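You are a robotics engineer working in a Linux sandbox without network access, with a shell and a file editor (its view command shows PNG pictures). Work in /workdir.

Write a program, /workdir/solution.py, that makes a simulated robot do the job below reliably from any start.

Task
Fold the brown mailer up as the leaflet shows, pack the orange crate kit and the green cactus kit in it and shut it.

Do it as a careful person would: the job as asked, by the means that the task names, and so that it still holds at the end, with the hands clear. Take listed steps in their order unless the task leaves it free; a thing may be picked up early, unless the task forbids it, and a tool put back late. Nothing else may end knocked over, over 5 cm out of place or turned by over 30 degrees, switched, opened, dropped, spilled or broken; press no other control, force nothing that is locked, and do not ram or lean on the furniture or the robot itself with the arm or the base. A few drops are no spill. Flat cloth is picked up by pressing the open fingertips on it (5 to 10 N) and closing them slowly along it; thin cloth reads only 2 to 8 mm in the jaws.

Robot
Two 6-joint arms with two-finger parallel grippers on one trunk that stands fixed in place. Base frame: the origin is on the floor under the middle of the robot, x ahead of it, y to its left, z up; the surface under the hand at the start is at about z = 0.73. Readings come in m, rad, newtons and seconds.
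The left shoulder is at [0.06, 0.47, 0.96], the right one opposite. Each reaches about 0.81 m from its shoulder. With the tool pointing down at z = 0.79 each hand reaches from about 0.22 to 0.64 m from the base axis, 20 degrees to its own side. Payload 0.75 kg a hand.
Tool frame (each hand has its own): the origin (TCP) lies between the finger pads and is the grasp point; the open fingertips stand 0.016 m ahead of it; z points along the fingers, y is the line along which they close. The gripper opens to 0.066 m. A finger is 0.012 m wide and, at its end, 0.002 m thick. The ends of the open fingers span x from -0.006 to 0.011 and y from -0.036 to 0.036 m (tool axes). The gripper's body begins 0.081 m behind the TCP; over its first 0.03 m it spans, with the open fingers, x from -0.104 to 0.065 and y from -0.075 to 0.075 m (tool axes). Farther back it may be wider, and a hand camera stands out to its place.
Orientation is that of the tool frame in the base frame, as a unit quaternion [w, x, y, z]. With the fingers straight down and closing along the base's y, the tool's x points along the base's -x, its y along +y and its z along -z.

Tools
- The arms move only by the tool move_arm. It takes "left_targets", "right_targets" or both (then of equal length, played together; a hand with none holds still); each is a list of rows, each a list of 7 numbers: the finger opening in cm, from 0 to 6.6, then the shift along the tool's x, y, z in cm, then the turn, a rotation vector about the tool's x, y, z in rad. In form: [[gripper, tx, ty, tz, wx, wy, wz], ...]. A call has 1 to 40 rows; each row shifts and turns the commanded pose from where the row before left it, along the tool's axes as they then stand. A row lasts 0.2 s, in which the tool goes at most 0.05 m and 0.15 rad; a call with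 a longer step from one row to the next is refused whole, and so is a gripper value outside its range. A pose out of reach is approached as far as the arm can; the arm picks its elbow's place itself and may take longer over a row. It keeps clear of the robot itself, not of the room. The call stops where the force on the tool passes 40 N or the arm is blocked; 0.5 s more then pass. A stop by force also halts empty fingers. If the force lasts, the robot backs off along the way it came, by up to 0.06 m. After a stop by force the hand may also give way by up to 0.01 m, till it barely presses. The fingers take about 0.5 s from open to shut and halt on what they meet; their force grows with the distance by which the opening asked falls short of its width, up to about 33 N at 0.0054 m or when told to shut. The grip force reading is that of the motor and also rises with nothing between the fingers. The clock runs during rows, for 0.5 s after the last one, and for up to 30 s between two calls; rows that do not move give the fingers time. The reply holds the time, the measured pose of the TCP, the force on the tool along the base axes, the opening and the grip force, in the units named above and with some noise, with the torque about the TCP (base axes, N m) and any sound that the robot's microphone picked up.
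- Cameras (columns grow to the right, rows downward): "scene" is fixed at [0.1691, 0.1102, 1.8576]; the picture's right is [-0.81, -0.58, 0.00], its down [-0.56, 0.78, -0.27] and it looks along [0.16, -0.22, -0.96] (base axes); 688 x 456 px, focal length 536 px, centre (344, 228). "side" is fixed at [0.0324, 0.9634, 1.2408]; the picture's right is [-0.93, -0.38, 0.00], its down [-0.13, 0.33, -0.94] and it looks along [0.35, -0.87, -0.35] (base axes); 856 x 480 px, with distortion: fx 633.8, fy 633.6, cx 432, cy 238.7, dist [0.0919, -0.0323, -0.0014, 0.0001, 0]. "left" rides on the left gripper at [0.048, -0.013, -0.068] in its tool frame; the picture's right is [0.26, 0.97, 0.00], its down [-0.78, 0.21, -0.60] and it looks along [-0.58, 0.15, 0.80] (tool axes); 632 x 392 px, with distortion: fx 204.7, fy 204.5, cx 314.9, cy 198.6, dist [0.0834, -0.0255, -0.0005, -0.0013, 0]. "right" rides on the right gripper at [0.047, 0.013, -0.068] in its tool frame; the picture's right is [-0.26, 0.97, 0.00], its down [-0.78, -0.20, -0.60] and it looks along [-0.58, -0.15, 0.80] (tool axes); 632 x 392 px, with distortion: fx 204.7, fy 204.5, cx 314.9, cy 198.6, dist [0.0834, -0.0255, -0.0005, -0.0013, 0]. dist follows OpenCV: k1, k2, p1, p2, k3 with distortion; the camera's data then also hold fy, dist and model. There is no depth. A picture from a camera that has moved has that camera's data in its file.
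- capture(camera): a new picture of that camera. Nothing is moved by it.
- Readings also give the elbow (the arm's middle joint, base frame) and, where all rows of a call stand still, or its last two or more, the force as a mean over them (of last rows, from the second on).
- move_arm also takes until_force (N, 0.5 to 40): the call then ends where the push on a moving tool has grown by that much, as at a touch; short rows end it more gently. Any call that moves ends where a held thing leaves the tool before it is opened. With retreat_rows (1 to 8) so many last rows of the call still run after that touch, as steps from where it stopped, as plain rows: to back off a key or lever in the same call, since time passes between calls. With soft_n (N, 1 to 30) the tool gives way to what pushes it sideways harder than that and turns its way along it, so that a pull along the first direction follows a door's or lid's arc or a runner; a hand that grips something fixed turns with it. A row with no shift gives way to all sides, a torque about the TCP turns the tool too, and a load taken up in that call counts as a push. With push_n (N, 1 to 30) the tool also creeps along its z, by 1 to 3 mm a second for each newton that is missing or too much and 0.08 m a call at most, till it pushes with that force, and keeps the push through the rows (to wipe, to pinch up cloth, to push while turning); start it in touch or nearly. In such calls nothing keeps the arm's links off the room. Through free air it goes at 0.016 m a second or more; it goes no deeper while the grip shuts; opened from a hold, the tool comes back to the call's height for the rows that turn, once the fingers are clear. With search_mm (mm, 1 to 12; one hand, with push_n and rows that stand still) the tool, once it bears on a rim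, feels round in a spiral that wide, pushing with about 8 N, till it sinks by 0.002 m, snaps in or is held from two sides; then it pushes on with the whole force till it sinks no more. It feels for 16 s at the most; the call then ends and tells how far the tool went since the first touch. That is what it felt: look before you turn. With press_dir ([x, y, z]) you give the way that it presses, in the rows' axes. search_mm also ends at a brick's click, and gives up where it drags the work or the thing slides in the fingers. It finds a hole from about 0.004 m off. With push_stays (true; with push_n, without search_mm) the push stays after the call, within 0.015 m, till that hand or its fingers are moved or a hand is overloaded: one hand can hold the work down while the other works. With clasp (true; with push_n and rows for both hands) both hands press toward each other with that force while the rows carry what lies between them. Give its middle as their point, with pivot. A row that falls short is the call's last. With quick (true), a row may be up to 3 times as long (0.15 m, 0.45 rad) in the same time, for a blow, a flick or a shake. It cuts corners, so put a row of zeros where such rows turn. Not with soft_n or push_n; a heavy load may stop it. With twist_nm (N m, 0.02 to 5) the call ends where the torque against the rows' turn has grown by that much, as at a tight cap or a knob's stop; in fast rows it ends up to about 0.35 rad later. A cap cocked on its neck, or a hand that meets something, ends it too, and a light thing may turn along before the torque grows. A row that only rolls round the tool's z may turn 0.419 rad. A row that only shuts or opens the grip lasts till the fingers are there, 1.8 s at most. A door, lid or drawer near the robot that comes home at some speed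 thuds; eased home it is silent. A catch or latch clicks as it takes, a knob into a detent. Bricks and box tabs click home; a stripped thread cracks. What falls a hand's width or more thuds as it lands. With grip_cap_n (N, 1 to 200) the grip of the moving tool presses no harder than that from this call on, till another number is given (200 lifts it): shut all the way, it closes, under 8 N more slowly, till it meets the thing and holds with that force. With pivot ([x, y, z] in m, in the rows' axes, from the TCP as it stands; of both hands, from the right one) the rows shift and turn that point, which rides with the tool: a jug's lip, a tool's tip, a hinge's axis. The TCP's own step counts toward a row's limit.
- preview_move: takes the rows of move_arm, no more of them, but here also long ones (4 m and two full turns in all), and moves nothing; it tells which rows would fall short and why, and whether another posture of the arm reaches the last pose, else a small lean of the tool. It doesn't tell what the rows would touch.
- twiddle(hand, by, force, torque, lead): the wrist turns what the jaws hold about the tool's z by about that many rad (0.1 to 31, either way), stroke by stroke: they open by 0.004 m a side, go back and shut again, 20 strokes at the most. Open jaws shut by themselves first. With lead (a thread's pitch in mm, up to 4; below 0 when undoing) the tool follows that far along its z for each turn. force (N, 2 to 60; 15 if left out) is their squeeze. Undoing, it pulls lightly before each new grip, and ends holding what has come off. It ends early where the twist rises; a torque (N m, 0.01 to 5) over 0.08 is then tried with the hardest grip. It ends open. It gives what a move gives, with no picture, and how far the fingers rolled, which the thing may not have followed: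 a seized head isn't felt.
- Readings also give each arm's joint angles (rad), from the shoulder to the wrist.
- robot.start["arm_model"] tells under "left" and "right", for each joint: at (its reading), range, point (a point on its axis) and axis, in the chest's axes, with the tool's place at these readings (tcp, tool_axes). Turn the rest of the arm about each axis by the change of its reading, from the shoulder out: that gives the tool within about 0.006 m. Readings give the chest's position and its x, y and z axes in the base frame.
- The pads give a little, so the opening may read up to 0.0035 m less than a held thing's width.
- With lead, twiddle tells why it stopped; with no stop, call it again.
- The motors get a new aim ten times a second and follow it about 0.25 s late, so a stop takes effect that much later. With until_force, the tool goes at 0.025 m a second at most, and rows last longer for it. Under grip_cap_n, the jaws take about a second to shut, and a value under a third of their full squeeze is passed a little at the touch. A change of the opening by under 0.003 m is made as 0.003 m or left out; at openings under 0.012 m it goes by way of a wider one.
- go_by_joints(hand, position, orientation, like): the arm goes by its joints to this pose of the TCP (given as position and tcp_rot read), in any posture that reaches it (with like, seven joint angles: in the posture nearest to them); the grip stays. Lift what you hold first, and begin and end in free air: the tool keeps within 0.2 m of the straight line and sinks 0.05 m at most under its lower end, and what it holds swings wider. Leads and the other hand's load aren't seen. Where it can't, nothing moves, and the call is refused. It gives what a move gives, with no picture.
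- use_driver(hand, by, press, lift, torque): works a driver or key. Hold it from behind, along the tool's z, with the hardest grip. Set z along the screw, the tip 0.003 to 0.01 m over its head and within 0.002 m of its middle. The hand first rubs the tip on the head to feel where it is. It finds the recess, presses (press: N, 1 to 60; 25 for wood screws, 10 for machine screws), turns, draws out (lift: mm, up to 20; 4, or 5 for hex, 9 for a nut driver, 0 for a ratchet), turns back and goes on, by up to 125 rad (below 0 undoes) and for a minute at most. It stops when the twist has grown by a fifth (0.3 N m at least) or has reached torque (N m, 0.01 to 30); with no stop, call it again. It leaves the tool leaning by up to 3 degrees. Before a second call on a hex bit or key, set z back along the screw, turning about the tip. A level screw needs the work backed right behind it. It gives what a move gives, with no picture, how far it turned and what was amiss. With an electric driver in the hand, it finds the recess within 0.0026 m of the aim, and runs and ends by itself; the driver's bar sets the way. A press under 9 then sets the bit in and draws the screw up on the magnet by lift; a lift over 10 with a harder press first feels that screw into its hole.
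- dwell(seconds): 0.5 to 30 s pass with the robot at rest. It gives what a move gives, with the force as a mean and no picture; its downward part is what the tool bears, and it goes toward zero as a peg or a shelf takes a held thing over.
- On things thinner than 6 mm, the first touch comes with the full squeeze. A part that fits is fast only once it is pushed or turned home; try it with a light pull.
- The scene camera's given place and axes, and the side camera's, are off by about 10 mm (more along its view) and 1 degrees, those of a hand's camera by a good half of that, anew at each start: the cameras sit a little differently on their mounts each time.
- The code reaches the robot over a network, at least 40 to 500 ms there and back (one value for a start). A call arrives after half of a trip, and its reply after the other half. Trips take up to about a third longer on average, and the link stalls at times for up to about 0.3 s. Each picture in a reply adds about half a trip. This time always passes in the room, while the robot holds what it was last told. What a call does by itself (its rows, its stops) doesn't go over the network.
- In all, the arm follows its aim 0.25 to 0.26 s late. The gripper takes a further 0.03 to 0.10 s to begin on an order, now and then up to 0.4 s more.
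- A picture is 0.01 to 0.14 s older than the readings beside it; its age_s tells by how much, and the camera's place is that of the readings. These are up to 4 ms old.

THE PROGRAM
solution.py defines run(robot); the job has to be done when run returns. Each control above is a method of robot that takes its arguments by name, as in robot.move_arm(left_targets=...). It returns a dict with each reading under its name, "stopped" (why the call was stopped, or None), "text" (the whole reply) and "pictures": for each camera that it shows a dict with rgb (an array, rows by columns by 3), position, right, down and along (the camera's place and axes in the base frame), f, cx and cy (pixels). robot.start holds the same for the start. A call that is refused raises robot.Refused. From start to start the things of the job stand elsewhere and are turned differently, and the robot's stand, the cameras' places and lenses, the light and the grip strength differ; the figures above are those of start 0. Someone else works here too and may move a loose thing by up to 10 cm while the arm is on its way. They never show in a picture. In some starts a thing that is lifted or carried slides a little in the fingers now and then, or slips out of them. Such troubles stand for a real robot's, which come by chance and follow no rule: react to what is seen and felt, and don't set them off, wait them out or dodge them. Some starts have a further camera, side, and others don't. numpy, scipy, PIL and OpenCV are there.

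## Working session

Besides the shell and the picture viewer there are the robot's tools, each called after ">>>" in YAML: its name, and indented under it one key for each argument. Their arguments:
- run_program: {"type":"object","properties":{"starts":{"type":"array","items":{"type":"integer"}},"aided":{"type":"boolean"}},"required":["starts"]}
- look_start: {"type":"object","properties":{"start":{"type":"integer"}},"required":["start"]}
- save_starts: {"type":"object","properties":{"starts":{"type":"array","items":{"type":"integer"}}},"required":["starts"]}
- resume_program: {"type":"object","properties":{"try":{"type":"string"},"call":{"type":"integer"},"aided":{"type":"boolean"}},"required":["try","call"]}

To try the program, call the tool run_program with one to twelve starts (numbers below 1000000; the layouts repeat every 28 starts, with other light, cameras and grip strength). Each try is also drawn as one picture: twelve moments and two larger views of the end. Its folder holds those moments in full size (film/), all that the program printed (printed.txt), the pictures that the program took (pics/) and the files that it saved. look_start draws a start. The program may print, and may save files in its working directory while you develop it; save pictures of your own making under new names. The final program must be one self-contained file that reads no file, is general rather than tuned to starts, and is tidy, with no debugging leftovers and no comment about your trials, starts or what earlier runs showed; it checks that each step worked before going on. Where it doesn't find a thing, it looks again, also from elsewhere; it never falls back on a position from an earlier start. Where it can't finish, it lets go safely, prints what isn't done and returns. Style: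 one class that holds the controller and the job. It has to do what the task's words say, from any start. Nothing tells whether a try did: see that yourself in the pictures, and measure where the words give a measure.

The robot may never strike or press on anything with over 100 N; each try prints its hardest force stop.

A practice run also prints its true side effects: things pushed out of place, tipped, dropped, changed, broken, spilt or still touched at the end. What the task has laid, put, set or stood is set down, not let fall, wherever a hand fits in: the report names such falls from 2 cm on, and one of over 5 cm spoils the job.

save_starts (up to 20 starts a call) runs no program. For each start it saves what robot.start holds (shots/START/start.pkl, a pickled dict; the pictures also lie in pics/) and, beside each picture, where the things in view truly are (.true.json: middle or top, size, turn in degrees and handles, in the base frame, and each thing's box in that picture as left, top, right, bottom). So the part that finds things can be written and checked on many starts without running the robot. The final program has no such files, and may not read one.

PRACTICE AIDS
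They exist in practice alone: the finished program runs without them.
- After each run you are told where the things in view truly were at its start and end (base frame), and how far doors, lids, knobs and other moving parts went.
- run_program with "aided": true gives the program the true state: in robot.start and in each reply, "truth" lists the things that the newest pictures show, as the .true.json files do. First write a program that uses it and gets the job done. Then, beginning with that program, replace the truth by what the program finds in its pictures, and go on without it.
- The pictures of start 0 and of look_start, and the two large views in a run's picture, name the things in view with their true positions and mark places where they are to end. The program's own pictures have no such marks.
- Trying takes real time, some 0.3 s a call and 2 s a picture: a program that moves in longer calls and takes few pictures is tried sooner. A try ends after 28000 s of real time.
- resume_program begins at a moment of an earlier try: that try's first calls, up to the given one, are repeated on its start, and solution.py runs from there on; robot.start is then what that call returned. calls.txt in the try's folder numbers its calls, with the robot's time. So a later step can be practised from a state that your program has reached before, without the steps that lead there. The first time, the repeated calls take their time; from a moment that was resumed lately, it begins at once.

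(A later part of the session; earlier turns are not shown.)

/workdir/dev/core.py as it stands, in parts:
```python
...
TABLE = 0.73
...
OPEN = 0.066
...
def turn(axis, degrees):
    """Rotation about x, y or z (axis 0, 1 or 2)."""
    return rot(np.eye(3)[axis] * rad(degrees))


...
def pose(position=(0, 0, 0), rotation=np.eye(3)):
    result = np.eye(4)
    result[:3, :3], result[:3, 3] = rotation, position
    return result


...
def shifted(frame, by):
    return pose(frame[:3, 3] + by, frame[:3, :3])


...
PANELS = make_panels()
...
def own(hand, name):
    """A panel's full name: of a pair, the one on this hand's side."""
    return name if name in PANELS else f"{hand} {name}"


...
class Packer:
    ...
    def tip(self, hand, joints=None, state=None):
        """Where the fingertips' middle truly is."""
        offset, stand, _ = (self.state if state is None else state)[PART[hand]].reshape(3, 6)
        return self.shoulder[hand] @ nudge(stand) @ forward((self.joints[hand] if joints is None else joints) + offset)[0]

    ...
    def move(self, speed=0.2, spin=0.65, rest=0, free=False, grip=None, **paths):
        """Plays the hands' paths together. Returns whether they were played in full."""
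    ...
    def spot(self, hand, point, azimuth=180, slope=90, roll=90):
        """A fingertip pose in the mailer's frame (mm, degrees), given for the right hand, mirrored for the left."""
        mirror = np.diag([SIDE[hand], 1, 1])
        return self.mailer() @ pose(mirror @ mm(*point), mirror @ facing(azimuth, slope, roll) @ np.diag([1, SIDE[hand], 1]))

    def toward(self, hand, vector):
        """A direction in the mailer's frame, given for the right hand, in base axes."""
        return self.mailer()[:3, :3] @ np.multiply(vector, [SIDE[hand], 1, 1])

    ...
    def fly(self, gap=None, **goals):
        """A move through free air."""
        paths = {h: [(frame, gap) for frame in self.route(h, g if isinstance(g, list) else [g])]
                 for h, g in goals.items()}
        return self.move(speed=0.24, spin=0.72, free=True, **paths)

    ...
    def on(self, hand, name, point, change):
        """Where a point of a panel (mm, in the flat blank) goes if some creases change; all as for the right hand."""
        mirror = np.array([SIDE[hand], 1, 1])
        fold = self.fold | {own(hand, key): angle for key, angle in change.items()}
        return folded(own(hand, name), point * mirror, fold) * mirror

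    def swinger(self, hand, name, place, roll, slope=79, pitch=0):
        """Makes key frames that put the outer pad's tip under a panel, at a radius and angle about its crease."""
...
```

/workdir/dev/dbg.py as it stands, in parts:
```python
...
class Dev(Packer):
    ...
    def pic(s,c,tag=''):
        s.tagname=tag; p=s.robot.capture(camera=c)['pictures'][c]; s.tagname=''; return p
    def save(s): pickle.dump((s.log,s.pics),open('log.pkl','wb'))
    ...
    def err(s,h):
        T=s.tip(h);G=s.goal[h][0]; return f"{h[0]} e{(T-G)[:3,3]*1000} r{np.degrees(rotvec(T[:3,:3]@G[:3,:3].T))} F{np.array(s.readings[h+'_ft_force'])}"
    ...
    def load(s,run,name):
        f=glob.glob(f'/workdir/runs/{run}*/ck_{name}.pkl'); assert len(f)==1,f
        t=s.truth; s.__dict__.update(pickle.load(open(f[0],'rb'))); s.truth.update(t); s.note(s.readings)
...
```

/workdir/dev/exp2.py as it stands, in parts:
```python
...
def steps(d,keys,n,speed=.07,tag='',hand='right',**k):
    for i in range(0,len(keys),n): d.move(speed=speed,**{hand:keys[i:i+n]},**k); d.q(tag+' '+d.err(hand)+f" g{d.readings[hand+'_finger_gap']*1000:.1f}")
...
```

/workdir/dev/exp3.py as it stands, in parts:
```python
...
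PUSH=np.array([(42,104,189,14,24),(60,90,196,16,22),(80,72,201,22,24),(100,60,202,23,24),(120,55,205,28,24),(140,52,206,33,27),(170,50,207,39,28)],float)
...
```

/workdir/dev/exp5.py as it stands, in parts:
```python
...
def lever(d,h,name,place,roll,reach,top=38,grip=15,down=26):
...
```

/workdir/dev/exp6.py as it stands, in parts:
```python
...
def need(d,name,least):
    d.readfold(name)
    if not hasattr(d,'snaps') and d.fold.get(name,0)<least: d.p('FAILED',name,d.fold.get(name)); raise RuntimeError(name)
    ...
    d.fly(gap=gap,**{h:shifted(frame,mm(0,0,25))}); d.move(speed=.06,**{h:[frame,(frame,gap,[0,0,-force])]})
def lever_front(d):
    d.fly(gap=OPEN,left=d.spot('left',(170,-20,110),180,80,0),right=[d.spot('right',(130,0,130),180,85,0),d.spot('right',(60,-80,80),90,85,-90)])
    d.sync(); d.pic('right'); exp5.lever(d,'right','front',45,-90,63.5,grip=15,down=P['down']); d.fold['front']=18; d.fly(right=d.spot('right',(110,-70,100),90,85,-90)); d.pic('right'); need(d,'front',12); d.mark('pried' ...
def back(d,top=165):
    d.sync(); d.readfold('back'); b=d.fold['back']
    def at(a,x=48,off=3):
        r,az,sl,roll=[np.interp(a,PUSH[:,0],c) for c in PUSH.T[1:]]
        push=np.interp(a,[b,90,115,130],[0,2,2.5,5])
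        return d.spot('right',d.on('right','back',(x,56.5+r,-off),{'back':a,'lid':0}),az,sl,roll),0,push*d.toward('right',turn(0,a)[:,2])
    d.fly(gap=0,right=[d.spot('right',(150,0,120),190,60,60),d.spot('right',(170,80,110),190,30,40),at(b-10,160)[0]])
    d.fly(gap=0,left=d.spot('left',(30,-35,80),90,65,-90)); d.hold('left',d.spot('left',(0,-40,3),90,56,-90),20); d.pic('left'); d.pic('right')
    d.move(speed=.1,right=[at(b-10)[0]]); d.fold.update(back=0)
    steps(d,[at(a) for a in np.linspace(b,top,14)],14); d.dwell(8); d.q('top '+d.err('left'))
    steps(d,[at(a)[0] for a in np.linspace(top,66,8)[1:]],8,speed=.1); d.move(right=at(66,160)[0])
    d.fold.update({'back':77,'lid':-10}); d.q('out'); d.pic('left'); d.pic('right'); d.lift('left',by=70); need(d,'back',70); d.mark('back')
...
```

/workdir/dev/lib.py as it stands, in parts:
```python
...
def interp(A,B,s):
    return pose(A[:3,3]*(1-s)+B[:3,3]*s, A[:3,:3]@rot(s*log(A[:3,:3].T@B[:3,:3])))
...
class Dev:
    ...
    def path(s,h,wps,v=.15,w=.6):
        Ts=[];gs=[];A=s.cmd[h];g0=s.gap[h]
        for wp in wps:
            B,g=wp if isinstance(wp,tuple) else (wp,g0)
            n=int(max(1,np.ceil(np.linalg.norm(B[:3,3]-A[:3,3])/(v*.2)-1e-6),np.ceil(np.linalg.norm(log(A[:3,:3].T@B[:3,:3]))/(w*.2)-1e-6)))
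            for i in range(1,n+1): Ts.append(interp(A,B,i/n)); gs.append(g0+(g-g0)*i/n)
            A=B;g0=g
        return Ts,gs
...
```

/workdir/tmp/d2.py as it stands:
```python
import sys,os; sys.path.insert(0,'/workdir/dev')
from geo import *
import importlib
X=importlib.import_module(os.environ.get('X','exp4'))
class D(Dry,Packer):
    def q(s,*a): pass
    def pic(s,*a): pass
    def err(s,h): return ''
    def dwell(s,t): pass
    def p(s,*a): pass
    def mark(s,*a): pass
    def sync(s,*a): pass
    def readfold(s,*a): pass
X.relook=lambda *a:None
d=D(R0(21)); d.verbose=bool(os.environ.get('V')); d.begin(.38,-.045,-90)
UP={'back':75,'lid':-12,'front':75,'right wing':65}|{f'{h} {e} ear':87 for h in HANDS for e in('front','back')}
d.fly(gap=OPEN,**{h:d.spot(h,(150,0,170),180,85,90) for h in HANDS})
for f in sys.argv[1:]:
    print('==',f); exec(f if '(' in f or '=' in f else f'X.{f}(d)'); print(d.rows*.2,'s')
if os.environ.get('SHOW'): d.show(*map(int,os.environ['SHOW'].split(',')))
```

```bash
cd /workdir; dev/L 26
```

```text
56 91s edge g65.7 f0.1 r e[-1.4 3.3 1.5] F[-4.4 -8. 3.7] | 0.391 -0.042 -92.0 0 bw=33 lfe=1
57 93s down g65.4 f0.1 r e[-0. 0. -0.4] F[-4.6 -6.3 21.2] | 0.391 -0.042 -92.0 0 bw=33 lfe=1
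58 99s squeezed g64.8 f7.6 r e[0. 0.2 -0.4] F[-4. -4.3 21.] | 0.391 -0.042 -92.0 0 bw=33 lfe=1
59 100s 1.5 g64.7 f12.7 r e[0.4 0.2 -0.6] F[-5.6 -6.1 19.2] | 0.391 -0.042 -92.0 0 bw=33 fw=2 lfe=1
60 101s a7 g64.4 f16.4 r e[0.4 0.3 -0.4] F[-4.4 -8. 21.6] | 0.391 -0.042 -92.0 0 bw=33 fw=7 lfe=1
61 102s a14 g64.1 f15.2 r e[0.5 0.3 -0.8] F[-7.5 -10.8 23.6] | 0.391 -0.042 -92.0 0 bw=33 fw=14 lfe=1
62 104s a26 g63.1 f12.2 r e[0.5 0.9 -0.8] F[-10.1 -12.2 25.8] | 0.391 -0.042 -92.0 0 bw=33 fw=26 lfe=1
 STOPPED stopped in row 2 (right hand): the held thing left the tool; the commanded pose is now the measured one
63 105s a38 g54.7 f0.0 r e[0. 0. 0.] F[7.9 7.1 0.5] | 0.394 -0.04 -93.0 0 bw=33 fw=5 lfe=1 row=1
66 113s opened | 0.395 -0.041 -93.0 0 bw=33 fw=5 lfe=1 row=1
67 115s left it | 0.395 -0.041 -92.0 0 bw=33 fw=6 lfe=1 row=1
FAILED front 5.5
```

```bash
cd /workdir; python3 - <<'E'
s=open('dev/exp6.py').read()
a=s.index("def lever_front"); b=s.index("def back(")
s=s[:a]+'''def lever(d,h,name,place,roll,reach,tops=(26,36,36),grip=15,down=19):
    _,point,axis,_=PANELS[own('right',name)]; out=np.array([-axis[1],axis[0],0]); O=d.toward(h,out)
    az=np.degrees(np.arctan2(-out[1],-out[0]))
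    key=lambda r,z,sl:d.swinger(h,name,place,roll,sl)(r,0,z)[0]
    F=[0,0,-down]; G=lambda:f"g{d.readings[h+'_finger_gap']*1000:.1f} f{d.readings[h+'_grasp_force']} "+d.err(h)
    d.fly(gap=OPEN,**{h:key(reach+9,20,81)}); d.move(speed=.04,**{h:[key(reach+9,-1.5,81),key(reach-9,-1.5,81)]}); d.q('edge '+G())
    pad=d.tip(h); o=pad[:3,3]+pad[:3,1]*np.sign(pad[:3,1]@O)*.033; o[2]=TABLE
    def at(a,gap=.065):
        R=d.spot(h,(0,0,0),az,87.4+a,roll)[:3,:3]; ac=R[:,1]*np.sign(R[:,1]@O)
        return pose(o-ac*.033 if a<0 else o-O*.0655+[0,0,.003]+ac*gap/2,R)
    d.move(**{h:[(at(-5),OPEN,np.multiply(F,.5)),(at(-2),OPEN,F),(at(0),OPEN,F)]})
    for top in tops:
        d.move(grip=9,**{h:(at(0),.044,F)}); d.q("squeezed "+G()); g=d.readings[h+'_finger_gap']
        d.move(grip=grip,spin=.5,rest=2,**{h:[(at(a,g),.044,F) for a in np.linspace(1.5,top,7)]}); d.q(f"a{top} "+G())
        d.move(spin=.6,**{h:[(at(top-14,g),.044,F),(at(top-20),OPEN,F),(at(0),OPEN,F)]}); d.q('opened '+G())
    d.move(grip=200,speed=.1,**{h:[at(0),shifted(at(0),O*.008+[0,0,.05])]}); d.q('left it')
def lever_front(d):
    d.fly(gap=OPEN,left=d.spot('left',(170,-20,110),180,80,0),right=[d.spot('right',(130,0,130),180,85,0),d.spot('right',(60,-80,80),90,85,-90)])
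    d.sync(); d.pic('right'); lever(d,'right','front',45,-90,63.5); d.fold['front']=28; d.fly(right=d.spot('right',(110,-70,100),90,85,-90)); d.pic('right'); need(d,'front',12); d.mark('pried')
'''+s[b:]
open('dev/exp6.py','w').write(s)
E
```

```text
(no output)
```

>>> resume_program:
  try: "025_start49"
  call: 52
  aided: true

```text
start 49: the program ran to its end; ended at 280 s after 106 calls; force stops 1, the hardest at 40 N; side effects: mailer is still touched; mailer right side is still touched; mailer right inner is still touched; picture: runs/027_start49/film.png
truly, at the start (base frame, m): brown mailer middle [0.297, -0.045, 0.731], turned -93.0 degrees; orange crate kit middle [0.491, 0.193, 0.738], turned -96.0 degrees; brown mailer inside top [0.301, -0.046, 0.733], turned -93.0 degrees; green cactus kit middle [0.346, 0.296, 0.739], turned -103.0 degrees; pink-potted cactus middle [0.43, 0.365, 0.753], turned -81.0 degrees; blue-potted cactus middle [0.49, 0.365, 0.745], turned -63.0 degrees; yellow-potted cactus middle [0.49, 0.425, 0.747], turned -72.0 degrees; red-potted cactus middle [0.43, 0.425, 0.745], turned -90.0 degrees; white-potted cactus middle [0.55, 0.365, 0.749], turned -45.0 degrees; black-potted cactus middle [0.55, 0.425, 0.753], turned -54.0 degrees; bare slate base middle [0.487, 0.55, 0.738], turned -90.0 degrees; brown mailer front wall middle [0.209, -0.04, 0.731], turned to 0.0 degrees (shut 90.0, open 0.0); brown mailer right outer wall middle [0.29, -0.165, 0.731], turned to -0.0 degrees (shut 90.0, open 0.0); brown mailer back wall middle [0.385, -0.051, 0.731], turned to -0.0 degrees (shut 90.0, open 0.0); brown mailer right front ear middle [0.204, -0.15, 0.731], turned to -0.0 degrees (shut 90.0, open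 0.0); brown mailer right wall top middle [0.288, -0.2, 0.731], turned to 0.0 degrees (shut 90.0, open 0.0)
truly, at the end (base frame, m): brown mailer middle [0.406, -0.042, 0.731], turned -98.0 degrees; orange crate kit middle [0.509, 0.195, 0.738], turned -79.0 degrees; brown mailer inside top [0.41, -0.043, 0.733], turned -98.0 degrees; green cactus kit middle [0.346, 0.296, 0.739], turned -103.0 degrees; brown mailer right wall top middle [0.394, -0.128, 0.798], turned to 21.3 degrees (shut 90.0, open 0.0); brown mailer right inner wall middle [0.397, -0.106, 0.778], turned to 115.3 degrees (shut 90.0, open 0.0); brown mailer right outer wall middle [0.393, -0.129, 0.763], turned to 89.9 degrees (shut 90.0, open 0.0); brown mailer right front ear middle [0.352, -0.12, 0.768], turned to 90.0 degrees (shut 90.0, open 0.0); brown mailer right back ear middle [0.442, -0.133, 0.77], turned to 90.0 degrees (shut 90.0, open 0.0); brown mailer left outer wall middle [0.424, 0.077, 0.732], turned to 0.0 degrees (shut 90.0, open 0.0); brown mailer front wall middle [0.341, -0.032, 0.761], turned to 71.4 degrees (shut 90.0, open 0.0); brown mailer left front ear middle [0.355, 0.077, 0.759], turned to -4.5 degrees (shut 90.0, open 0.0); brown mailer back wall middle [0.477, -0.053, 0.759], turned to 61.4 degrees (shut 90.0, open 0.0); brown mailer left back ear middle [0.493, 0.056, 0.758], turned to -1.1 degrees (shut 90.0, open 0.0); brown mailer left wall top middle [0.429, 0.111, 0.732], turned to 0.0 degrees (shut 90.0, open 0.0); brown mailer right lid wing middle [0.497, -0.148, 0.842], turned to 50.9 degrees (shut 90.0, open 0.0)
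truly, parts that move: brown mailer front wall turns from 90 (shut) to 0 (open) degrees: 0 at the start, 0 to 142.6 on the way, 71.4 at the end; brown mailer right outer wall turns from 90 (shut) to 0 (open) degrees: -0 at the start, -0.1 to 92.3 on the way, 89.9 at the end; brown mailer back wall turns from 90 (shut) to 0 (open) degrees: -0 at the start, -0 to 136.2 on the way, 61.4 at the end; brown mailer right front ear turns from 90 (shut) to 0 (open) degrees: -0 at the start, -17 to 144.6 on the way, 90 at the end; brown mailer right wall top turns from 90 (shut) to 0 (open) degrees: 0 at the start, -0.5 to 21.3 on the way, 21.3 at the end; brown mailer left outer wall turns from 90 (shut) to 0 (open) degrees: 0.1 at the start, -0 to 0.4 on the way, 0 at the end; brown mailer left front ear turns from 90 (shut) to 0 (open) degrees: 1 at the start, -17 to 1 on the way, -4.5 at the end; brown mailer left wall top turns from 90 (shut) to 0 (open) degrees: 0 at the start, 0 to 0 on the way, 0 at the end
```

```bash
cd /workdir; dev/L 27
```

```text
56 91s edge g65.7 f0.7 r e[-1.6 3.3 1.3] F[-5.2 -7.1 3.5] | 0.39 -0.042 -92.0 0 bw=33 lfe=1
58 98s squeezed g65.0 f7.7 r e[0.2 0.2 -0.4] F[-4. -4.4 21.] | 0.391 -0.042 -92.0 0 bw=33 lfe=1
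 STOPPED stopped in row 9 (right hand): the force on the tool passed its limit at 40 N (the readings are from after the
59 101s a26 g63.0 f0.0 r e[0. 0. 0.] F[-1.9 -3.4 0.8] | 0.396 -0.042 -93.0 0 bw=33 fw=6 lfe=1
60 103s opened g65.9 f0.2 r e[-1.5 0.9 -0.4] F[2.1 5.6 12.3] | 0.398 -0.044 -94.0 1 bw=33 fw=5 lfe=1
61 109s squeezed g57.4 f8.5 r e[-1.7 -0.3 -0.2] F[1.9 4.3 12.6] | 0.394 -0.045 -94.0 0 bw=32 fw=4 lfe=1
62 112s a36 g56.8 f15.8 r e[0.6 4.4 1.9] F[-13.2 -15.4 30.3] | 0.399 -0.041 -94.0 0 bw=32 fw=40 lfe=1
63 114s opened g65.8 f0.1 r e[1.2 2.2 -0.3] F[5.9 9.3 10.8] | 0.398 -0.042 -94.0 0 bw=32 fw=13 lfe=1
64 116s squeezed g57.7 f9.1 r e[-0.4 1.3 -0.3] F[-1.9 0.2 11.3] | 0.392 -0.043 -94.0 0 bw=32 fw=13 lfe=1
65 120s a36 g56.6 f13.9 r e[0.1 6.3 0.1] F[-13. -12.6 29.1] | 0.395 -0.04 -94.0 0 bw=32 fw=50 lfe=1 row=1
66 122s opened g65.9 f0.0 r e[0.1 1.2 -0.5] F[4.4 6.6 11.7] | 0.395 -0.043 -94.0 0 bw=32 fw=22 lfe=1
67 124s left it | 0.395 -0.043 -94.0 0 bw=32 fw=22 lfe=1
CHECKPOINT pried call 69 clock 125.1
77 141s r e[24.3 -3.5 13.7] F[9.8 0.6 12.5] g0.0 | 0.395 -0.043 -94.0 0 bw=134 fw=22 lfe=1 lid=-17 rlw=51
78 150s top l e[1.2 0.5 -0.9] F[-3.6 3.8 23.3] | 0.395 -0.043 -94.0 0 bw=136 fw=22 lbe=-3 lfe=1 lid=-21 rbe=-3 rlw=51
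79 152s r e[0.3 0.9 -1.] F[-9.7 -2.7 4.7] g0.0 | 0.395 -0.043 -94.0 0 bw=76 fw=22 lbe=-1 lfe=1 lid=-8 rbe=-1 rlw=51 tf=-1
80 153s out | 0.395 -0.043 -94.0 0 bw=76 fw=22 lbe=-1 lfe=1 rbe=-1 rlw=51
CHECKPOINT back call 83 clock 155.9
88 165s l e[10.2 5.2 -0.1] F[-3.3 -0.3 -7.2] g59.4 | 0.401 -0.041 -96.0 0 bw=72 fw=50 lfe=1 lid=-8 rbe=-1 rlw=51
89 167s l e[7.4 4.8 -0.6] F[-9.7 13.5 2.] g30.2 | 0.405 -0.04 -98.0 0 bw=72 fw=78 lfe=1 lid=-8 rbe=-1 rlw=51 row=1
90 168s l e[6.1 2.3 3.4] F[-9.4 11.1 3.7] g25.5 | 0.405 -0.04 -99.0 0 bw=72 fw=110 lbe=-1 lfe=1 rbe=-1 rlw=51 row=1
91 170s l e[4.3 0.6 8.6] F[-9.9 12.2 12.1] g25.5 | 0.405 -0.04 -99.0 0 bw=72 fw=140 lbe=-1 lfe=-7 rbe=-1 rfe=-7 rlw=51
92 179s top | 0.405 -0.04 -99.0 0 bw=72 fw=143 lbe=-1 lfe=-17 rbe=-1 rfe=-17 rlw=51
98 184s | 0.405 -0.041 -99.0 0 bw=72 fw=77 lfe=-4 lid=-8 rbe=-1 rfe=-4 rlw=51 tf=-1
CHECKPOINT front call 98 clock 183.7
105 197s r e[4.6 -4.4 -1.2] F[7.5 0.1 -9.3] g0.0 | 0.405 -0.041 -99.0 0 bw=82 fw=77 lbe=-1 lfe=-4 rbe=44 rfe=-4 rlw=51
106 199s r e[2.5 -0.1 0.5] F[-6.8 -4.3 4.1] g0.0 | 0.405 -0.041 -99.0 0 bw=57 fw=77 lbe=-1 lfe=-4 lid=-8 rbe=148 rlw=51
107 202s top | 0.405 -0.041 -99.0 0 bw=57 fw=77 lbe=-1 lfe=-4 lid=-8 rbe=148 rlw=51
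108 204s done | 0.405 -0.041 -99.0 0 bw=58 fw=77 lbe=-1 lfe=-4 rbe=83 rlw=51
111 208s r e[0.7 0.5 -1.3] F[-5.3 -1.7 3.7] g0.0 | 0.405 -0.041 -99.0 0 bw=58 fw=91 lbe=-1 lfe=-4 rbe=83 rfe=61
112 210s r e[3.8 -2.4 -0.2] F[-0.8 -2.9 4.3] g0.0 | 0.405 -0.041 -99.0 0 bw=58 fw=71 lbe=-1 lfe=-4 rbe=83 rfe=144
113 213s top | 0.405 -0.041 -99.0 0 bw=58 fw=71 lbe=-1 lfe=-4 rbe=83 rfe=145
114 215s done | 0.405 -0.041 -99.0 0 bw=58 fw=71 lbe=-1 lfe=-4 rbe=83 rfe=81
CHECKPOINT rightears call 118 clock 217.2
125 228s pressed | 0.406 -0.042 -99.0 0 bw=58 fw=71 lbe=-1 lfe=-4 rbe=83 rfe=81
 l e[2.8 2.2 0.1] F[-0.6 17.4 25.5] | r e[-0.8 1.7 2.2] F[-7.2 -20.2 12.1]
126 232s pried | 0.406 -0.042 -99.0 0 bw=58 fw=71 lbe=-1 lfe=-4 rbe=83 rfe=81 riw=66 rlw=51 rwt=5
 l e[2.6 2.3 0.3] F[4.9 0. 21.7] | r e[-1.8 -5.9 -3.5] F[-5.6 -10. 11.2]
127 233s released | 0.406 -0.042 -99.0 0 bw=58 fw=71 lbe=-1 lfe=-4 rbe=83 rfe=81 riw=31 rlw=51
129 239s r e[2.8 -1.1 -0.8] F[-5.2 -4.9 4.5] g24.5 | 0.406 -0.042 -99.0 0 bw=58 fw=71 lbe=-1 lfe=-4 rbe=83 rfe=81 riw=153 rlw=51 rwt=9
130 241s top | 0.406 -0.042 -99.0 0 bw=58 fw=71 lbe=-1 lfe=-4 rbe=83 rfe=81 riw=154 rlw=51 rwt=9
132 244s L | 0.406 -0.042 -99.0 0 bw=58 fw=71 lbe=-1 lfe=-4 rbe=83 rfe=81 riw=86 rlw=51 row=1 rwt=1
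136 248s press r e[0.9 1.1 2.2] F[-7. -19.1 14.2] l e[2.6 2.2 -0.1] F[2.3 13.2 24.] | 0.406 -0.042 -99.0 0 bw=58 fw=71 lbe=-1 lfe=-4 rbe=83 rfe=81 riw=89 row=1 rwt=1
137 252s swing r e[0.5 -0.2 -1.] F[-2.6 -1. 2.4] l e[2.3 2.3 0.4] F[-3.8 7.2 22.5] | 0.406 -0.042 -99.0 0 bw=58 fw=71 lbe=-1 lfe=-4 rbe=93 rfe=95 riw=87 rlw=51 row=92 rwt=1
138 257s top | 0.406 -0.042 -99.0 0 bw=58 fw=71 lbe=-1 lfe=-4 rbe=94 rfe=96 riw=87 rlw=51 row=92 rwt=1
141 260s clear | 0.406 -0.042 -99.0 0 bw=58 fw=71 lbe=-1 lfe=-4 rbe=83 rfe=81 riw=82 rlw=51 row=48
CHECKPOINT rightL call 142 clock 259.6
144 263s roll r e[-0.9 1.8 0.7] F[-4.5 -3.1 4.4] g50.0 | 0.406 -0.042 -99.0 0 bw=58 fw=71 lbe=-1 lfe=-4 rbe=83 rfe=81 riw=96 rlw=51 row=50 rwt=1
145 265s roll r e[-0.2 1.8 1.4] F[-1.3 -2.2 -5.8] g43.1 | 0.406 -0.042 -99.0 0 bw=58 fw=71 lbe=-1 lfe=-4 rbe=83 rfe=81 riw=95 rlw=51 row=66 rwt=2
146 266s roll r e[0.7 -1.4 -0.8] F[-6. -6.4 4.] g46.3 | 0.406 -0.042 -99.0 0 bw=58 fw=71 lbe=-1 lfe=-4 rbe=88 rfe=89 riw=89 rlw=51 row=88 rwt=2
147 268s roll r e[-1. -1.8 -3.] F[-5.4 -7.4 1.3] g40.6 | 0.406 -0.042 -99.0 0 bw=58 fw=71 lbe=-1 lfe=-4 rbe=88 rfe=89 riw=109 rlw=51 row=88 rwt=3
148 269s roll r e[1.1 -0.2 1.6] F[-6.5 -8.4 5.1] g35.1 | 0.406 -0.042 -99.0 0 bw=58 fw=71 lbe=-1 lfe=-4 rbe=90 rfe=90 riw=115 rlw=51 row=90 rwt=5
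149 270s roll r e[1.9 1.5 5.8] F[-7.7 -8.4 9.6] g32.6 | 0.406 -0.042 -99.0 0 bw=59 fw=71 lbe=-1 lfe=-4 rbe=89 rfe=89 riw=116 rlw=51 row=90 rwt=10
150 272s roll r e[2.5 4.4 10.4] F[-10.8 -10.6 18.2] g29.4 | 0.406 -0.042 -99.0 0 bw=60 fw=71 lbe=-1 lfe=-4 rbe=90 rfe=90 riw=116 rlw=51 row=90 rwt=14
151 273s roll r e[3. 7.6 13.1] F[-9.1 -7.4 20.3] g28.6 | 0.406 -0.042 -99.0 0 bw=60 fw=71 lbe=-1 lfe=-4 rbe=90 rfe=90 riw=117 rlw=51 row=90 rwt=15
152 275s roll r e[3.4 9.2 17.3] F[-12.4 -12.2 22.4] g27.2 | 0.406 -0.042 -99.0 0 bw=60 fw=71 lbe=-1 lfe=-4 rbe=90 rfe=90 riw=115 rlw=51 row=90 rwt=20
154 276s squeezed 0.0272 r e[3.5 9.9 17.3] F[-4.2 -2.1 17.6] | 0.406 -0.042 -98.0 0 bw=61 fw=71 lbe=-1 lfe=-4 rbe=90 rfe=90 riw=115 rlw=51 row=90 rwt=21
CHECKPOINT rightsqueezed call 154 clock 276.4
155 278s down 10 r e[3.5 9.7 17.2] F[-0.9 2. 24.4] | 0.406 -0.042 -98.0 0 bw=61 fw=71 lbe=-1 lfe=-4 rbe=90 rfe=90 riw=115 rlw=51 row=90 rwt=21
156 279s down 20 r e[3.6 9.6 17.1] F[-3.7 -2.7 30.7] | 0.406 -0.042 -98.0 0 bw=61 fw=71 lbe=-1 lfe=-4 rbe=90 rfe=90 riw=115 rlw=51 row=90 rwt=21
```

```bash
cd /workdir; cat >> dev/exp6.py <<'E'
def repush(d,top=97):
    d.sync(); d.readfold('back','front'); b=d.fold['back']
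    def at(a,x=55,off=3):
        r,az,sl,roll=[np.interp(a,PUSH[:,0],c) for c in PUSH.T[1:]]
        return d.spot('right',d.on('right','back',(x,56.5+58,-off),{'back':a,'lid':0}),az,max(sl,22),roll)
    d.fly(gap=0,right=[d.spot('right',(180,30,115),190,50,60),d.spot('right',(180,100,80),190,26,30),at(b-18,160)])
    d.move(speed=.1,right=[at(b-18)])
    steps(d,[at(a) for a in np.linspace(b,top,5)],5); d.dwell(3); d.q('top')
    steps(d,[at(a) for a in (85,70,60)]+[at(60,170)],8,speed=.1)
    def ft(a,x=55): return d.spot('right',d.on('right','front',(x,-56.5-52,-3),{'front':a}),165,45,90)
    d.fly(right=[d.spot('right',(180,30,115),185,45,60),d.spot('right',(150,-95,110),170,45,90),ft(50)])
    steps(d,[ft(a) for a in np.linspace(65,top,5)],5); d.dwell(3); d.q('top')
    steps(d,[ft(a) for a in (85,70,55)]+[d.spot('right',(150,-95,110),170,45,90)],8,speed=.1); d.readfold('back','front'); d.mark('repushed')
E
X=exp6 python3 tmp/d2.py "d.fold=UP|{'back':58,'right outer':48,'right inner':85}" "d.fly(gap=.04,left=d.spot('left',(36,-8,3),180,76,180))" repush | tmp/F
cat > solution.py <<'E'
import sys; sys.path.insert(0,'/workdir/dev')
from dbg import *
import exp6 as X
def run(robot):
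    d=Dev(robot)
    try: d.load('027_start49','rightL'); d.ncall=142; X.repush(d); X.roll(d,'right')
    except RuntimeError: pass
    finally: d.save()
E
python3 dev/tile.py 27 '1[2-9]*,2*' 4 400; ls runs/027_start49 | grep p_
```

```text
== d.fold=UP|{'back':58,'right outer':48,'right inner':85}
== d.fly(gap=.04,left=d.spot('left',(36,-8,3),180,76,180))
== repush
4 repush:101 r 6 r.f+/back=3 r.f+/lid=4 r.f+/rw=4
5 repush:102>steps:8 r 6 r.f+/back=-1 r.f+/lid=-1 r.f+/rw=-1 r.f-/back=-1 r.f-/lid=-1 r.f-/rw=-1 r.f+/ri=0 r.d405/rw=7
6 repush:103>steps:8 r 9 r.f+/rw=-1 r.f-/back=-1 r.f-/rw=-1 r.f+/back=-1 r.f+/lid=-1 r.f-/lid=-1
8 repush:106>steps:8 r 5 r.f+/front=-1 r.f-/front=-1 r.f+/ri=-1 r.f-/ri=-1
9 repush:107>steps:8 r 9 r.f+/front=-1 r.f+/ri=3 r.f-/front=-1 r.f-/ri=3
p_00_right.png
p_01_right.png
p_02_left.png
p_03_right.png
p_04_left.png
p_05_right.png
p_06_left.png
p_07_right.png
p_08_scene.png
p_09_right.png
p_10_left.png
p_11_right.png
p_12_right.png
p_13_left.png
p_14_scene.png
p_15_right.png
p_16_right.png
p_17_right.png
p_18_right.png
p_19_right.png
p_20_right.png
p_21_left.png
```

View /workdir/tmp/a.png

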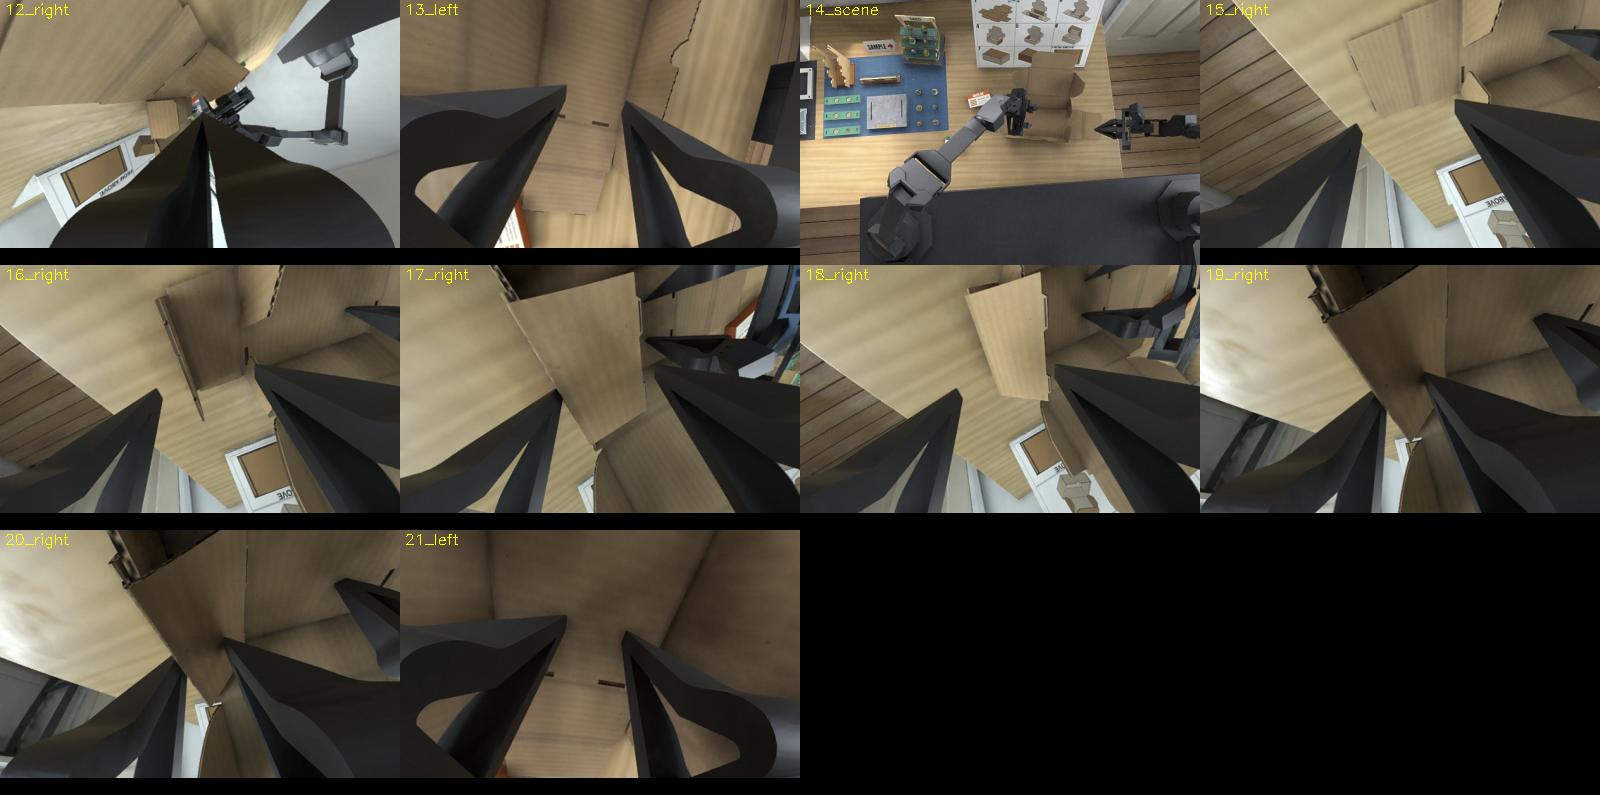

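>>> resume_program:
  try: "027_start49"
  call: 142
  aided: true

```text
start 49: the program ran to its end; ended at 304 s after 25 calls; force stops 1, the hardest at 40 N; side effects: mailer is still touched; mailer right side is still touched; mailer right inner is still touched; picture: runs/028_start49/film.png
truly, at the start (base frame, m): brown mailer middle [0.297, -0.045, 0.731], turned -93.0 degrees; orange crate kit middle [0.491, 0.193, 0.738], turned -96.0 degrees; brown mailer inside top [0.301, -0.046, 0.733], turned -93.0 degrees; green cactus kit middle [0.346, 0.296, 0.739], turned -103.0 degrees; pink-potted cactus middle [0.43, 0.365, 0.753], turned -81.0 degrees; blue-potted cactus middle [0.49, 0.365, 0.745], turned -63.0 degrees; yellow-potted cactus middle [0.49, 0.425, 0.747], turned -72.0 degrees; red-potted cactus middle [0.43, 0.425, 0.745], turned -90.0 degrees; white-potted cactus middle [0.55, 0.365, 0.749], turned -45.0 degrees; black-potted cactus middle [0.55, 0.425, 0.753], turned -54.0 degrees; bare slate base middle [0.487, 0.55, 0.738], turned -90.0 degrees; brown mailer front wall middle [0.209, -0.04, 0.731], turned to 0.0 degrees (shut 90.0, open 0.0); brown mailer right outer wall middle [0.29, -0.165, 0.731], turned to -0.0 degrees (shut 90.0, open 0.0); brown mailer back wall middle [0.385, -0.051, 0.731], turned to -0.0 degrees (shut 90.0, open 0.0); brown mailer right front ear middle [0.204, -0.15, 0.731], turned to -0.0 degrees (shut 90.0, open 0.0); brown mailer right wall top middle [0.288, -0.2, 0.731], turned to 0.0 degrees (shut 90.0, open 0.0)
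truly, at the end (base frame, m): brown mailer middle [0.407, -0.044, 0.731], turned -98.0 degrees; orange crate kit middle [0.51, 0.195, 0.738], turned -78.0 degrees; brown mailer inside top [0.411, -0.044, 0.733], turned -98.0 degrees; green cactus kit middle [0.346, 0.296, 0.739], turned -103.0 degrees; brown mailer right wall top middle [0.395, -0.129, 0.797], turned to 42.3 degrees (shut 90.0, open 0.0); brown mailer right inner wall middle [0.397, -0.117, 0.77], turned to 118.5 degrees (shut 90.0, open 0.0); brown mailer right outer wall middle [0.395, -0.131, 0.763], turned to 89.8 degrees (shut 90.0, open 0.0); brown mailer right back ear middle [0.434, -0.133, 0.766], turned to 89.5 degrees (shut 90.0, open 0.0); brown mailer right front ear middle [0.36, -0.123, 0.765], turned to 89.5 degrees (shut 90.0, open 0.0); brown mailer front wall middle [0.347, -0.036, 0.762], turned to 81.7 degrees (shut 90.0, open 0.0); brown mailer left outer wall middle [0.423, 0.075, 0.732], turned to 0.0 degrees (shut 90.0, open 0.0); brown mailer left front ear middle [0.36, 0.074, 0.761], turned to -4.5 degrees (shut 90.0, open 0.0); brown mailer back wall middle [0.47, -0.052, 0.762], turned to 77.5 degrees (shut 90.0, open 0.0); brown mailer left back ear middle [0.485, 0.057, 0.761], turned to -1.0 degrees (shut 90.0, open 0.0); brown mailer right lid wing middle [0.469, -0.148, 0.85], turned to 41.6 degrees (shut 90.0, open 0.0); brown mailer left wall top middle [0.428, 0.11, 0.732], turned to -0.0 degrees (shut 90.0, open 0.0)
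truly, parts that move: brown mailer front wall turns from 90 (shut) to 0 (open) degrees: 0 at the start, 0 to 142.6 on the way, 81.7 at the end; brown mailer right outer wall turns from 90 (shut) to 0 (open) degrees: -0 at the start, -0.1 to 92.3 on the way, 89.8 at the end; brown mailer back wall turns from 90 (shut) to 0 (open) degrees: -0 at the start, -0 to 136.2 on the way, 77.5 at the end; brown mailer right front ear turns from 90 (shut) to 0 (open) degrees: -0 at the start, -17 to 144.6 on the way, 89.5 at the end; brown mailer right wall top turns from 90 (shut) to 0 (open) degrees: 0 at the start, -0.5 to 42.3 on the way, 42.3 at the end; brown mailer left outer wall turns from 90 (shut) to 0 (open) degrees: 0.1 at the start, -0 to 0.4 on the way, 0 at the end; brown mailer left front ear turns from 90 (shut) to 0 (open) degrees: 1 at the start, -17 to 1 on the way, -4.5 at the end; brown mailer left wall top turns from 90 (shut) to 0 (open) degrees: 0 at the start, 0 to 0 on the way, -0 at the end
```

```bash
cd /workdir; dev/L 28 | sed -E 's/ (lbe|lfe|rlw|lid)=[-0-9]+//g'
```

```text
145 267s r e[9.8 -6.9 -1.3] F[13.5 2.9 -8.7] g0.0 | 0.404 -0.043 -100.0 0 bw=84 fw=71 rbe=83 riw=83 row=42
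146 271s top | 0.404 -0.043 -100.0 0 bw=84 fw=71 rbe=83 riw=83 row=42
147 273s r e[0.9 3.6 -1.7] F[7.5 1.1 -7.] g0.0 | 0.404 -0.043 -100.0 0 bw=76 fw=71 rbe=83 rfe=81 riw=83 row=42
149 279s r e[-10.2 6.7 -1.] F[-11. -3.7 5.6] g0.0 | 0.406 -0.044 -98.0 0 bw=76 fw=90 rbe=83 rfe=86 riw=86 row=43 rwt=1
150 283s top | 0.407 -0.044 -98.0 0 bw=76 fw=90 rbe=83 rfe=86 riw=87 row=43 rwt=1
151 285s r e[2.3 2.5 3.] F[3.9 4.3 -4.] g0.0 | 0.407 -0.044 -98.0 0 bw=76 fw=84 rbe=83 rfe=81 riw=87 rwt=1
CHECKPOINT repushed call 151 clock 285.1
153 288s roll r e[1.5 1. 0.4] F[-4.2 -3.5 4.2] g50.5 | 0.407 -0.044 -98.0 0 bw=76 fw=84 rbe=83 rfe=81 riw=99 row=45 rwt=1
154 290s roll r e[2. 0.1 1.4] F[0.6 -1.9 -5.5] g43.5 | 0.407 -0.044 -98.0 0 bw=76 fw=82 rbe=83 rfe=84 riw=96 row=64 rwt=2
155 291s roll r e[3.5 -1.6 -0.7] F[-6.3 -5.9 3.4] g46.8 | 0.407 -0.044 -98.0 0 bw=75 fw=82 rbe=89 rfe=89 riw=89 row=87 rwt=2
156 292s roll r e[2.7 -2.6 -2.4] F[-3.6 -4.4 -1.2] g40.9 | 0.407 -0.044 -98.0 0 bw=75 fw=82 rbe=88 rfe=89 riw=108 row=87 rwt=3
157 293s roll r e[2.9 -2.2 0.4] F[-4.1 -6.9 3.6] g35.0 | 0.407 -0.044 -98.0 0 bw=75 fw=82 rbe=89 rfe=89 riw=119 row=88 rwt=4
158 295s roll r e[4.1 -0.5 3.3] F[-4.5 -6.5 5.7] g28.6 | 0.407 -0.044 -98.0 0 bw=75 fw=82 rbe=90 rfe=90 riw=127 row=90 rwt=7
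159 296s roll r e[4.5 2.2 7.9] F[-6.5 -8.7 11.2] g24.8 | 0.407 -0.044 -98.0 0 bw=75 fw=82 rbe=90 rfe=90 riw=126 row=90 rwt=14
160 297s roll r e[4.8 4.6 10.] F[-7.1 -7.3 13.7] g22.8 | 0.407 -0.044 -98.0 0 bw=75 fw=82 rbe=90 rfe=90 riw=125 row=90 rwt=19
161 299s roll r e[5.3 6. 12.5] F[-6.8 -7.7 16.] g20.9 | 0.407 -0.044 -98.0 0 bw=76 fw=82 rbe=90 rfe=90 riw=120 row=90 rwt=31
163 301s squeezed 0.0197 r e[5.3 6. 12.5] F[1.3 2.1 12.8] | 0.407 -0.044 -98.0 0 bw=76 fw=82 rbe=89 rfe=90 riw=118 row=90 rwt=34
CHECKPOINT rightsqueezed call 163 clock 300.8
164 302s down 10 r e[5.2 5.5 12.3] F[0.1 -0.6 18.3] | 0.407 -0.044 -98.0 0 bw=77 fw=82 rbe=89 rfe=90 riw=118 row=90 rwt=36
165 304s down 20 r e[5.2 4.8 11.4] F[1.5 1.2 27.1] | 0.407 -0.044 -98.0 0 bw=77 fw=82 rbe=89 rfe=90 riw=118 row=90 rwt=40
```

```bash
cd /workdir; cat >> dev/exp6.py <<'E'
def deep(d,h,y=-12):
    G=lambda:f"g{d.readings[h+'_finger_gap']*1000:.1f} f{d.readings[h+'_grasp_force']} "+d.err(h)
    J=lambda g,z:(d.spot(h,(89.5-g/2,y,z),180,90,90)@pose(rotation=turn(1,-15)),g/1000)
    d.move(speed=.05,**{h:[J(30,45),J(36,30),J(36,14)]}); d.q('deep '+G())
    d.move(speed=.05,rest=2,**{h:[J(g,14) for g in (30,24,18)]}); d.q('18 '+G())
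    d.move(speed=.05,rest=4,**{h:[J(12,14),(J(10,14)[0],0)]}); d.q('shut '+G())
    d.dwell(3); d.q('dwelt '+G()); d.mark(h+'deep')
    for f in (10,20): d.move(rest=2,**{h:(J(10,14)[0],0,[0,0,-f])}); d.q(f'down {f} '+G())
    d.pic(h); d.move(**{h:J(10,14)[0]})
    d.move(speed=.05,rest=3,**{h:[J(g,14) for g in (16,22,30)]}); d.q('opened '+G()); d.pic(h)
E
cat > solution.py <<'E'
import sys; sys.path.insert(0,'/workdir/dev')
from dbg import *
import exp6 as X
def run(robot):
    d=Dev(robot)
    try: d.load('028_start49','rightsqueezed'); d.ncall=163; X.deep(d,'right')
    except RuntimeError: pass
    finally: d.save()
E
```

```text
(no output)
```

>>> resume_program:
  try: "028_start49"
  call: 163
  aided: true

```text
start 49: the program ran to its end; ended at 318 s after 10 calls; force stops 0; side effects: mailer is still touched; mailer right side is still touched; mailer right inner is still touched; picture: runs/029_start49/film.png
truly, at the start (base frame, m): brown mailer middle [0.297, -0.045, 0.731], turned -93.0 degrees; orange crate kit middle [0.491, 0.193, 0.738], turned -96.0 degrees; brown mailer inside top [0.301, -0.046, 0.733], turned -93.0 degrees; green cactus kit middle [0.346, 0.296, 0.739], turned -103.0 degrees; pink-potted cactus middle [0.43, 0.365, 0.753], turned -81.0 degrees; blue-potted cactus middle [0.49, 0.365, 0.745], turned -63.0 degrees; yellow-potted cactus middle [0.49, 0.425, 0.747], turned -72.0 degrees; red-potted cactus middle [0.43, 0.425, 0.745], turned -90.0 degrees; white-potted cactus middle [0.55, 0.365, 0.749], turned -45.0 degrees; black-potted cactus middle [0.55, 0.425, 0.753], turned -54.0 degrees; bare slate base middle [0.487, 0.55, 0.738], turned -90.0 degrees; brown mailer front wall middle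 [0.209, -0.04, 0.731], turned to 0.0 degrees (shut 90.0, open 0.0); brown mailer right outer wall middle [0.29, -0.165, 0.731], turned to -0.0 degrees (shut 90.0, open 0.0); brown mailer back wall middle [0.385, -0.051, 0.731], turned to -0.0 degrees (shut 90.0, open 0.0); brown mailer right front ear middle [0.204, -0.15, 0.731], turned to -0.0 degrees (shut 90.0, open 0.0); brown mailer right wall top middle [0.288, -0.2, 0.731], turned to 0.0 degrees (shut 90.0, open 0.0)
truly, at the end (base frame, m): brown mailer middle [0.407, -0.044, 0.731], turned -98.0 degrees; orange crate kit middle [0.51, 0.195, 0.738], turned -78.0 degrees; brown mailer inside top [0.411, -0.044, 0.733], turned -98.0 degrees; green cactus kit middle [0.346, 0.296, 0.739], turned -103.0 degrees; brown mailer right inner wall middle [0.397, -0.116, 0.771], turned to 115.5 degrees (shut 90.0, open 0.0); brown mailer right outer wall middle [0.395, -0.132, 0.763], turned to 89.5 degrees (shut 90.0, open 0.0); brown mailer right front ear middle [0.36, -0.123, 0.765], turned to 89.4 degrees (shut 90.0, open 0.0); brown mailer right wall top middle [0.395, -0.129, 0.797], turned to 42.7 degrees (shut 90.0, open 0.0); brown mailer front wall middle [0.346, -0.036, 0.762], turned to 81.9 degrees (shut 90.0, open 0.0); brown mailer left outer wall middle [0.423, 0.075, 0.732], turned to 0.0 degrees (shut 90.0, open 0.0); brown mailer back wall middle [0.468, -0.052, 0.763], turned to 81.0 degrees (shut 90.0, open 0.0); brown mailer left front ear middle [0.36, 0.074, 0.761], turned to -4.5 degrees (shut 90.0, open 0.0); brown mailer left back ear middle [0.483, 0.057, 0.761], turned to -1.0 degrees (shut 90.0, open 0.0); brown mailer left wall top middle [0.428, 0.11, 0.732], turned to -0.0 degrees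 (shut 90.0, open 0.0); brown mailer right lid wing middle [0.462, -0.147, 0.851], turned to 41.6 degrees (shut 90.0, open 0.0); brown mailer lid middle [0.489, -0.055, 0.846], turned to -8.7 degrees (shut 90.0, open 0.0)
truly, parts that move: brown mailer front wall turns from 90 (shut) to 0 (open) degrees: 0 at the start, 0 to 90.3 on the way, 81.9 at the end; brown mailer right outer wall turns from 90 (shut) to 0 (open) degrees: -0 at the start, -0 to 90.5 on the way, 89.5 at the end; brown mailer back wall turns from 90 (shut) to 0 (open) degrees: -0 at the start, -0 to 84 on the way, 81 at the end; brown mailer right front ear turns from 90 (shut) to 0 (open) degrees: -0 at the start, -0 to 90 on the way, 89.4 at the end; brown mailer right wall top turns from 90 (shut) to 0 (open) degrees: 0 at the start, -0.5 to 59.4 on the way, 42.7 at the end; brown mailer right inner wall turns from 90 (shut) to 0 (open) degrees: 81.5 at the start, 81.5 to 127 on the way, 115.5 at the end; brown mailer left outer wall turns from 90 (shut) to 0 (open) degrees: 0 at the start, 0 to 0 on the way, 0 at the end; brown mailer left front ear turns from 90 (shut) to 0 (open) degrees: -4.5 at the start, -4.5 to -4.5 on the way, -4.5 at the end
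```

```bash
cd /workdir; dev/L 29 | sed -E 's/ (lbe|lfe|lid)=[-0-9]+//g'
```

```text
164 303s deep g37.1 f4.4 r e[5. 0.6 7.1] F[-2.9 -6.2 11.] | 0.407 -0.044 -98.0 0 bw=77 fw=82 rbe=90 rfe=90 riw=124 rlw=42 row=90 rwt=24
165 305s 18 g20.4 f12.7 r e[4.9 2.1 5.2] F[3.5 3.6 -2.7] | 0.407 -0.044 -98.0 0 bw=78 fw=82 rbe=90 rfe=90 riw=123 rlw=42 row=90 rwt=41
166 308s shut g8.5 f25.6 r e[4.8 0.3 4.6] F[4.4 5.4 -2.1] | 0.407 -0.044 -98.0 0 bw=79 fw=82 rbe=90 rfe=90 riw=123 rlw=42 row=90 rwt=55
167 311s dwelt g8.1 f24.6 r e[4.7 -0. 4.6] F[3.5 4.9 -2.2] | 0.407 -0.044 -98.0 0 bw=80 fw=82 rbe=90 rfe=90 riw=122 rlw=42 row=90 rwt=57
CHECKPOINT rightdeep call 167 clock 311.4
168 313s down 10 g8.3 f24.3 r e[4.6 -0. 4.5] F[1.4 0.5 4.9] | 0.407 -0.044 -98.0 0 bw=81 fw=82 rbe=90 rfe=90 riw=122 rlw=42 row=90 rwt=58
169 314s down 20 g8.3 f24.6 r e[4.7 -0.1 4.3] F[3.1 2.3 13.6] | 0.407 -0.044 -98.0 0 bw=81 fw=82 rbe=90 rfe=90 riw=121 rlw=42 row=90 rwt=59
172 318s opened g30.2 f0.2 r e[3.6 -0.1 0.7] F[-5.2 -7.8 2.8] | 0.407 -0.044 -98.0 0 bw=81 fw=82 rbe=89 rfe=89 riw=116 rlw=42 row=90 rwt=43
```

```bash
cd /workdir; cat >> dev/exp6.py <<'E'
def dragtest(d,h,y=-12):
    G=lambda:f"g{d.readings[h+'_finger_gap']*1000:.1f} f{d.readings[h+'_grasp_force']} "+d.err(h)
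    J=lambda g,z,sl=90:(d.spot(h,(89.5-g/2,y,z),180,sl,90)@pose(rotation=turn(1,-15)),g/1000)
    for N in (9,13):
        d.move(speed=.08,grip=200,**{h:[J(22,14),J(22,30)]}); d.move(rest=2,**{h:(J(10,30)[0],0)}); d.q('shut '+G())
        d.move(rest=1,grip=N,**{h:(J(10,30)[0],0)}); d.q(f'cap{N} '+G())
        for f in (12,20,26,32):
            ok=d.move(rest=2,**{h:(J(10,30)[0],0,[0,0,-f])}); d.q(f'down {f} '+G())
            if not ok or 'click' in d.heard: break
        d.dwell(3); d.q('dwelt '+G()); d.move(**{h:(J(10,20)[0],0)})
        if 'click' in d.heard: break
    d.move(speed=.05,grip=200,rest=3,**{h:[J(g,14) for g in (16,22,30)]}); d.q('opened '+G()); d.pic(h)
E
cat > solution.py <<'E'
import sys; sys.path.insert(0,'/workdir/dev')
from dbg import *
import exp6 as X
def run(robot):
    d=Dev(robot)
    try: d.load('029_start49','rightdeep'); d.ncall=167; X.dragtest(d,'right')
    except RuntimeError: pass
    finally: d.save()
E
```

```text
(no output)
```

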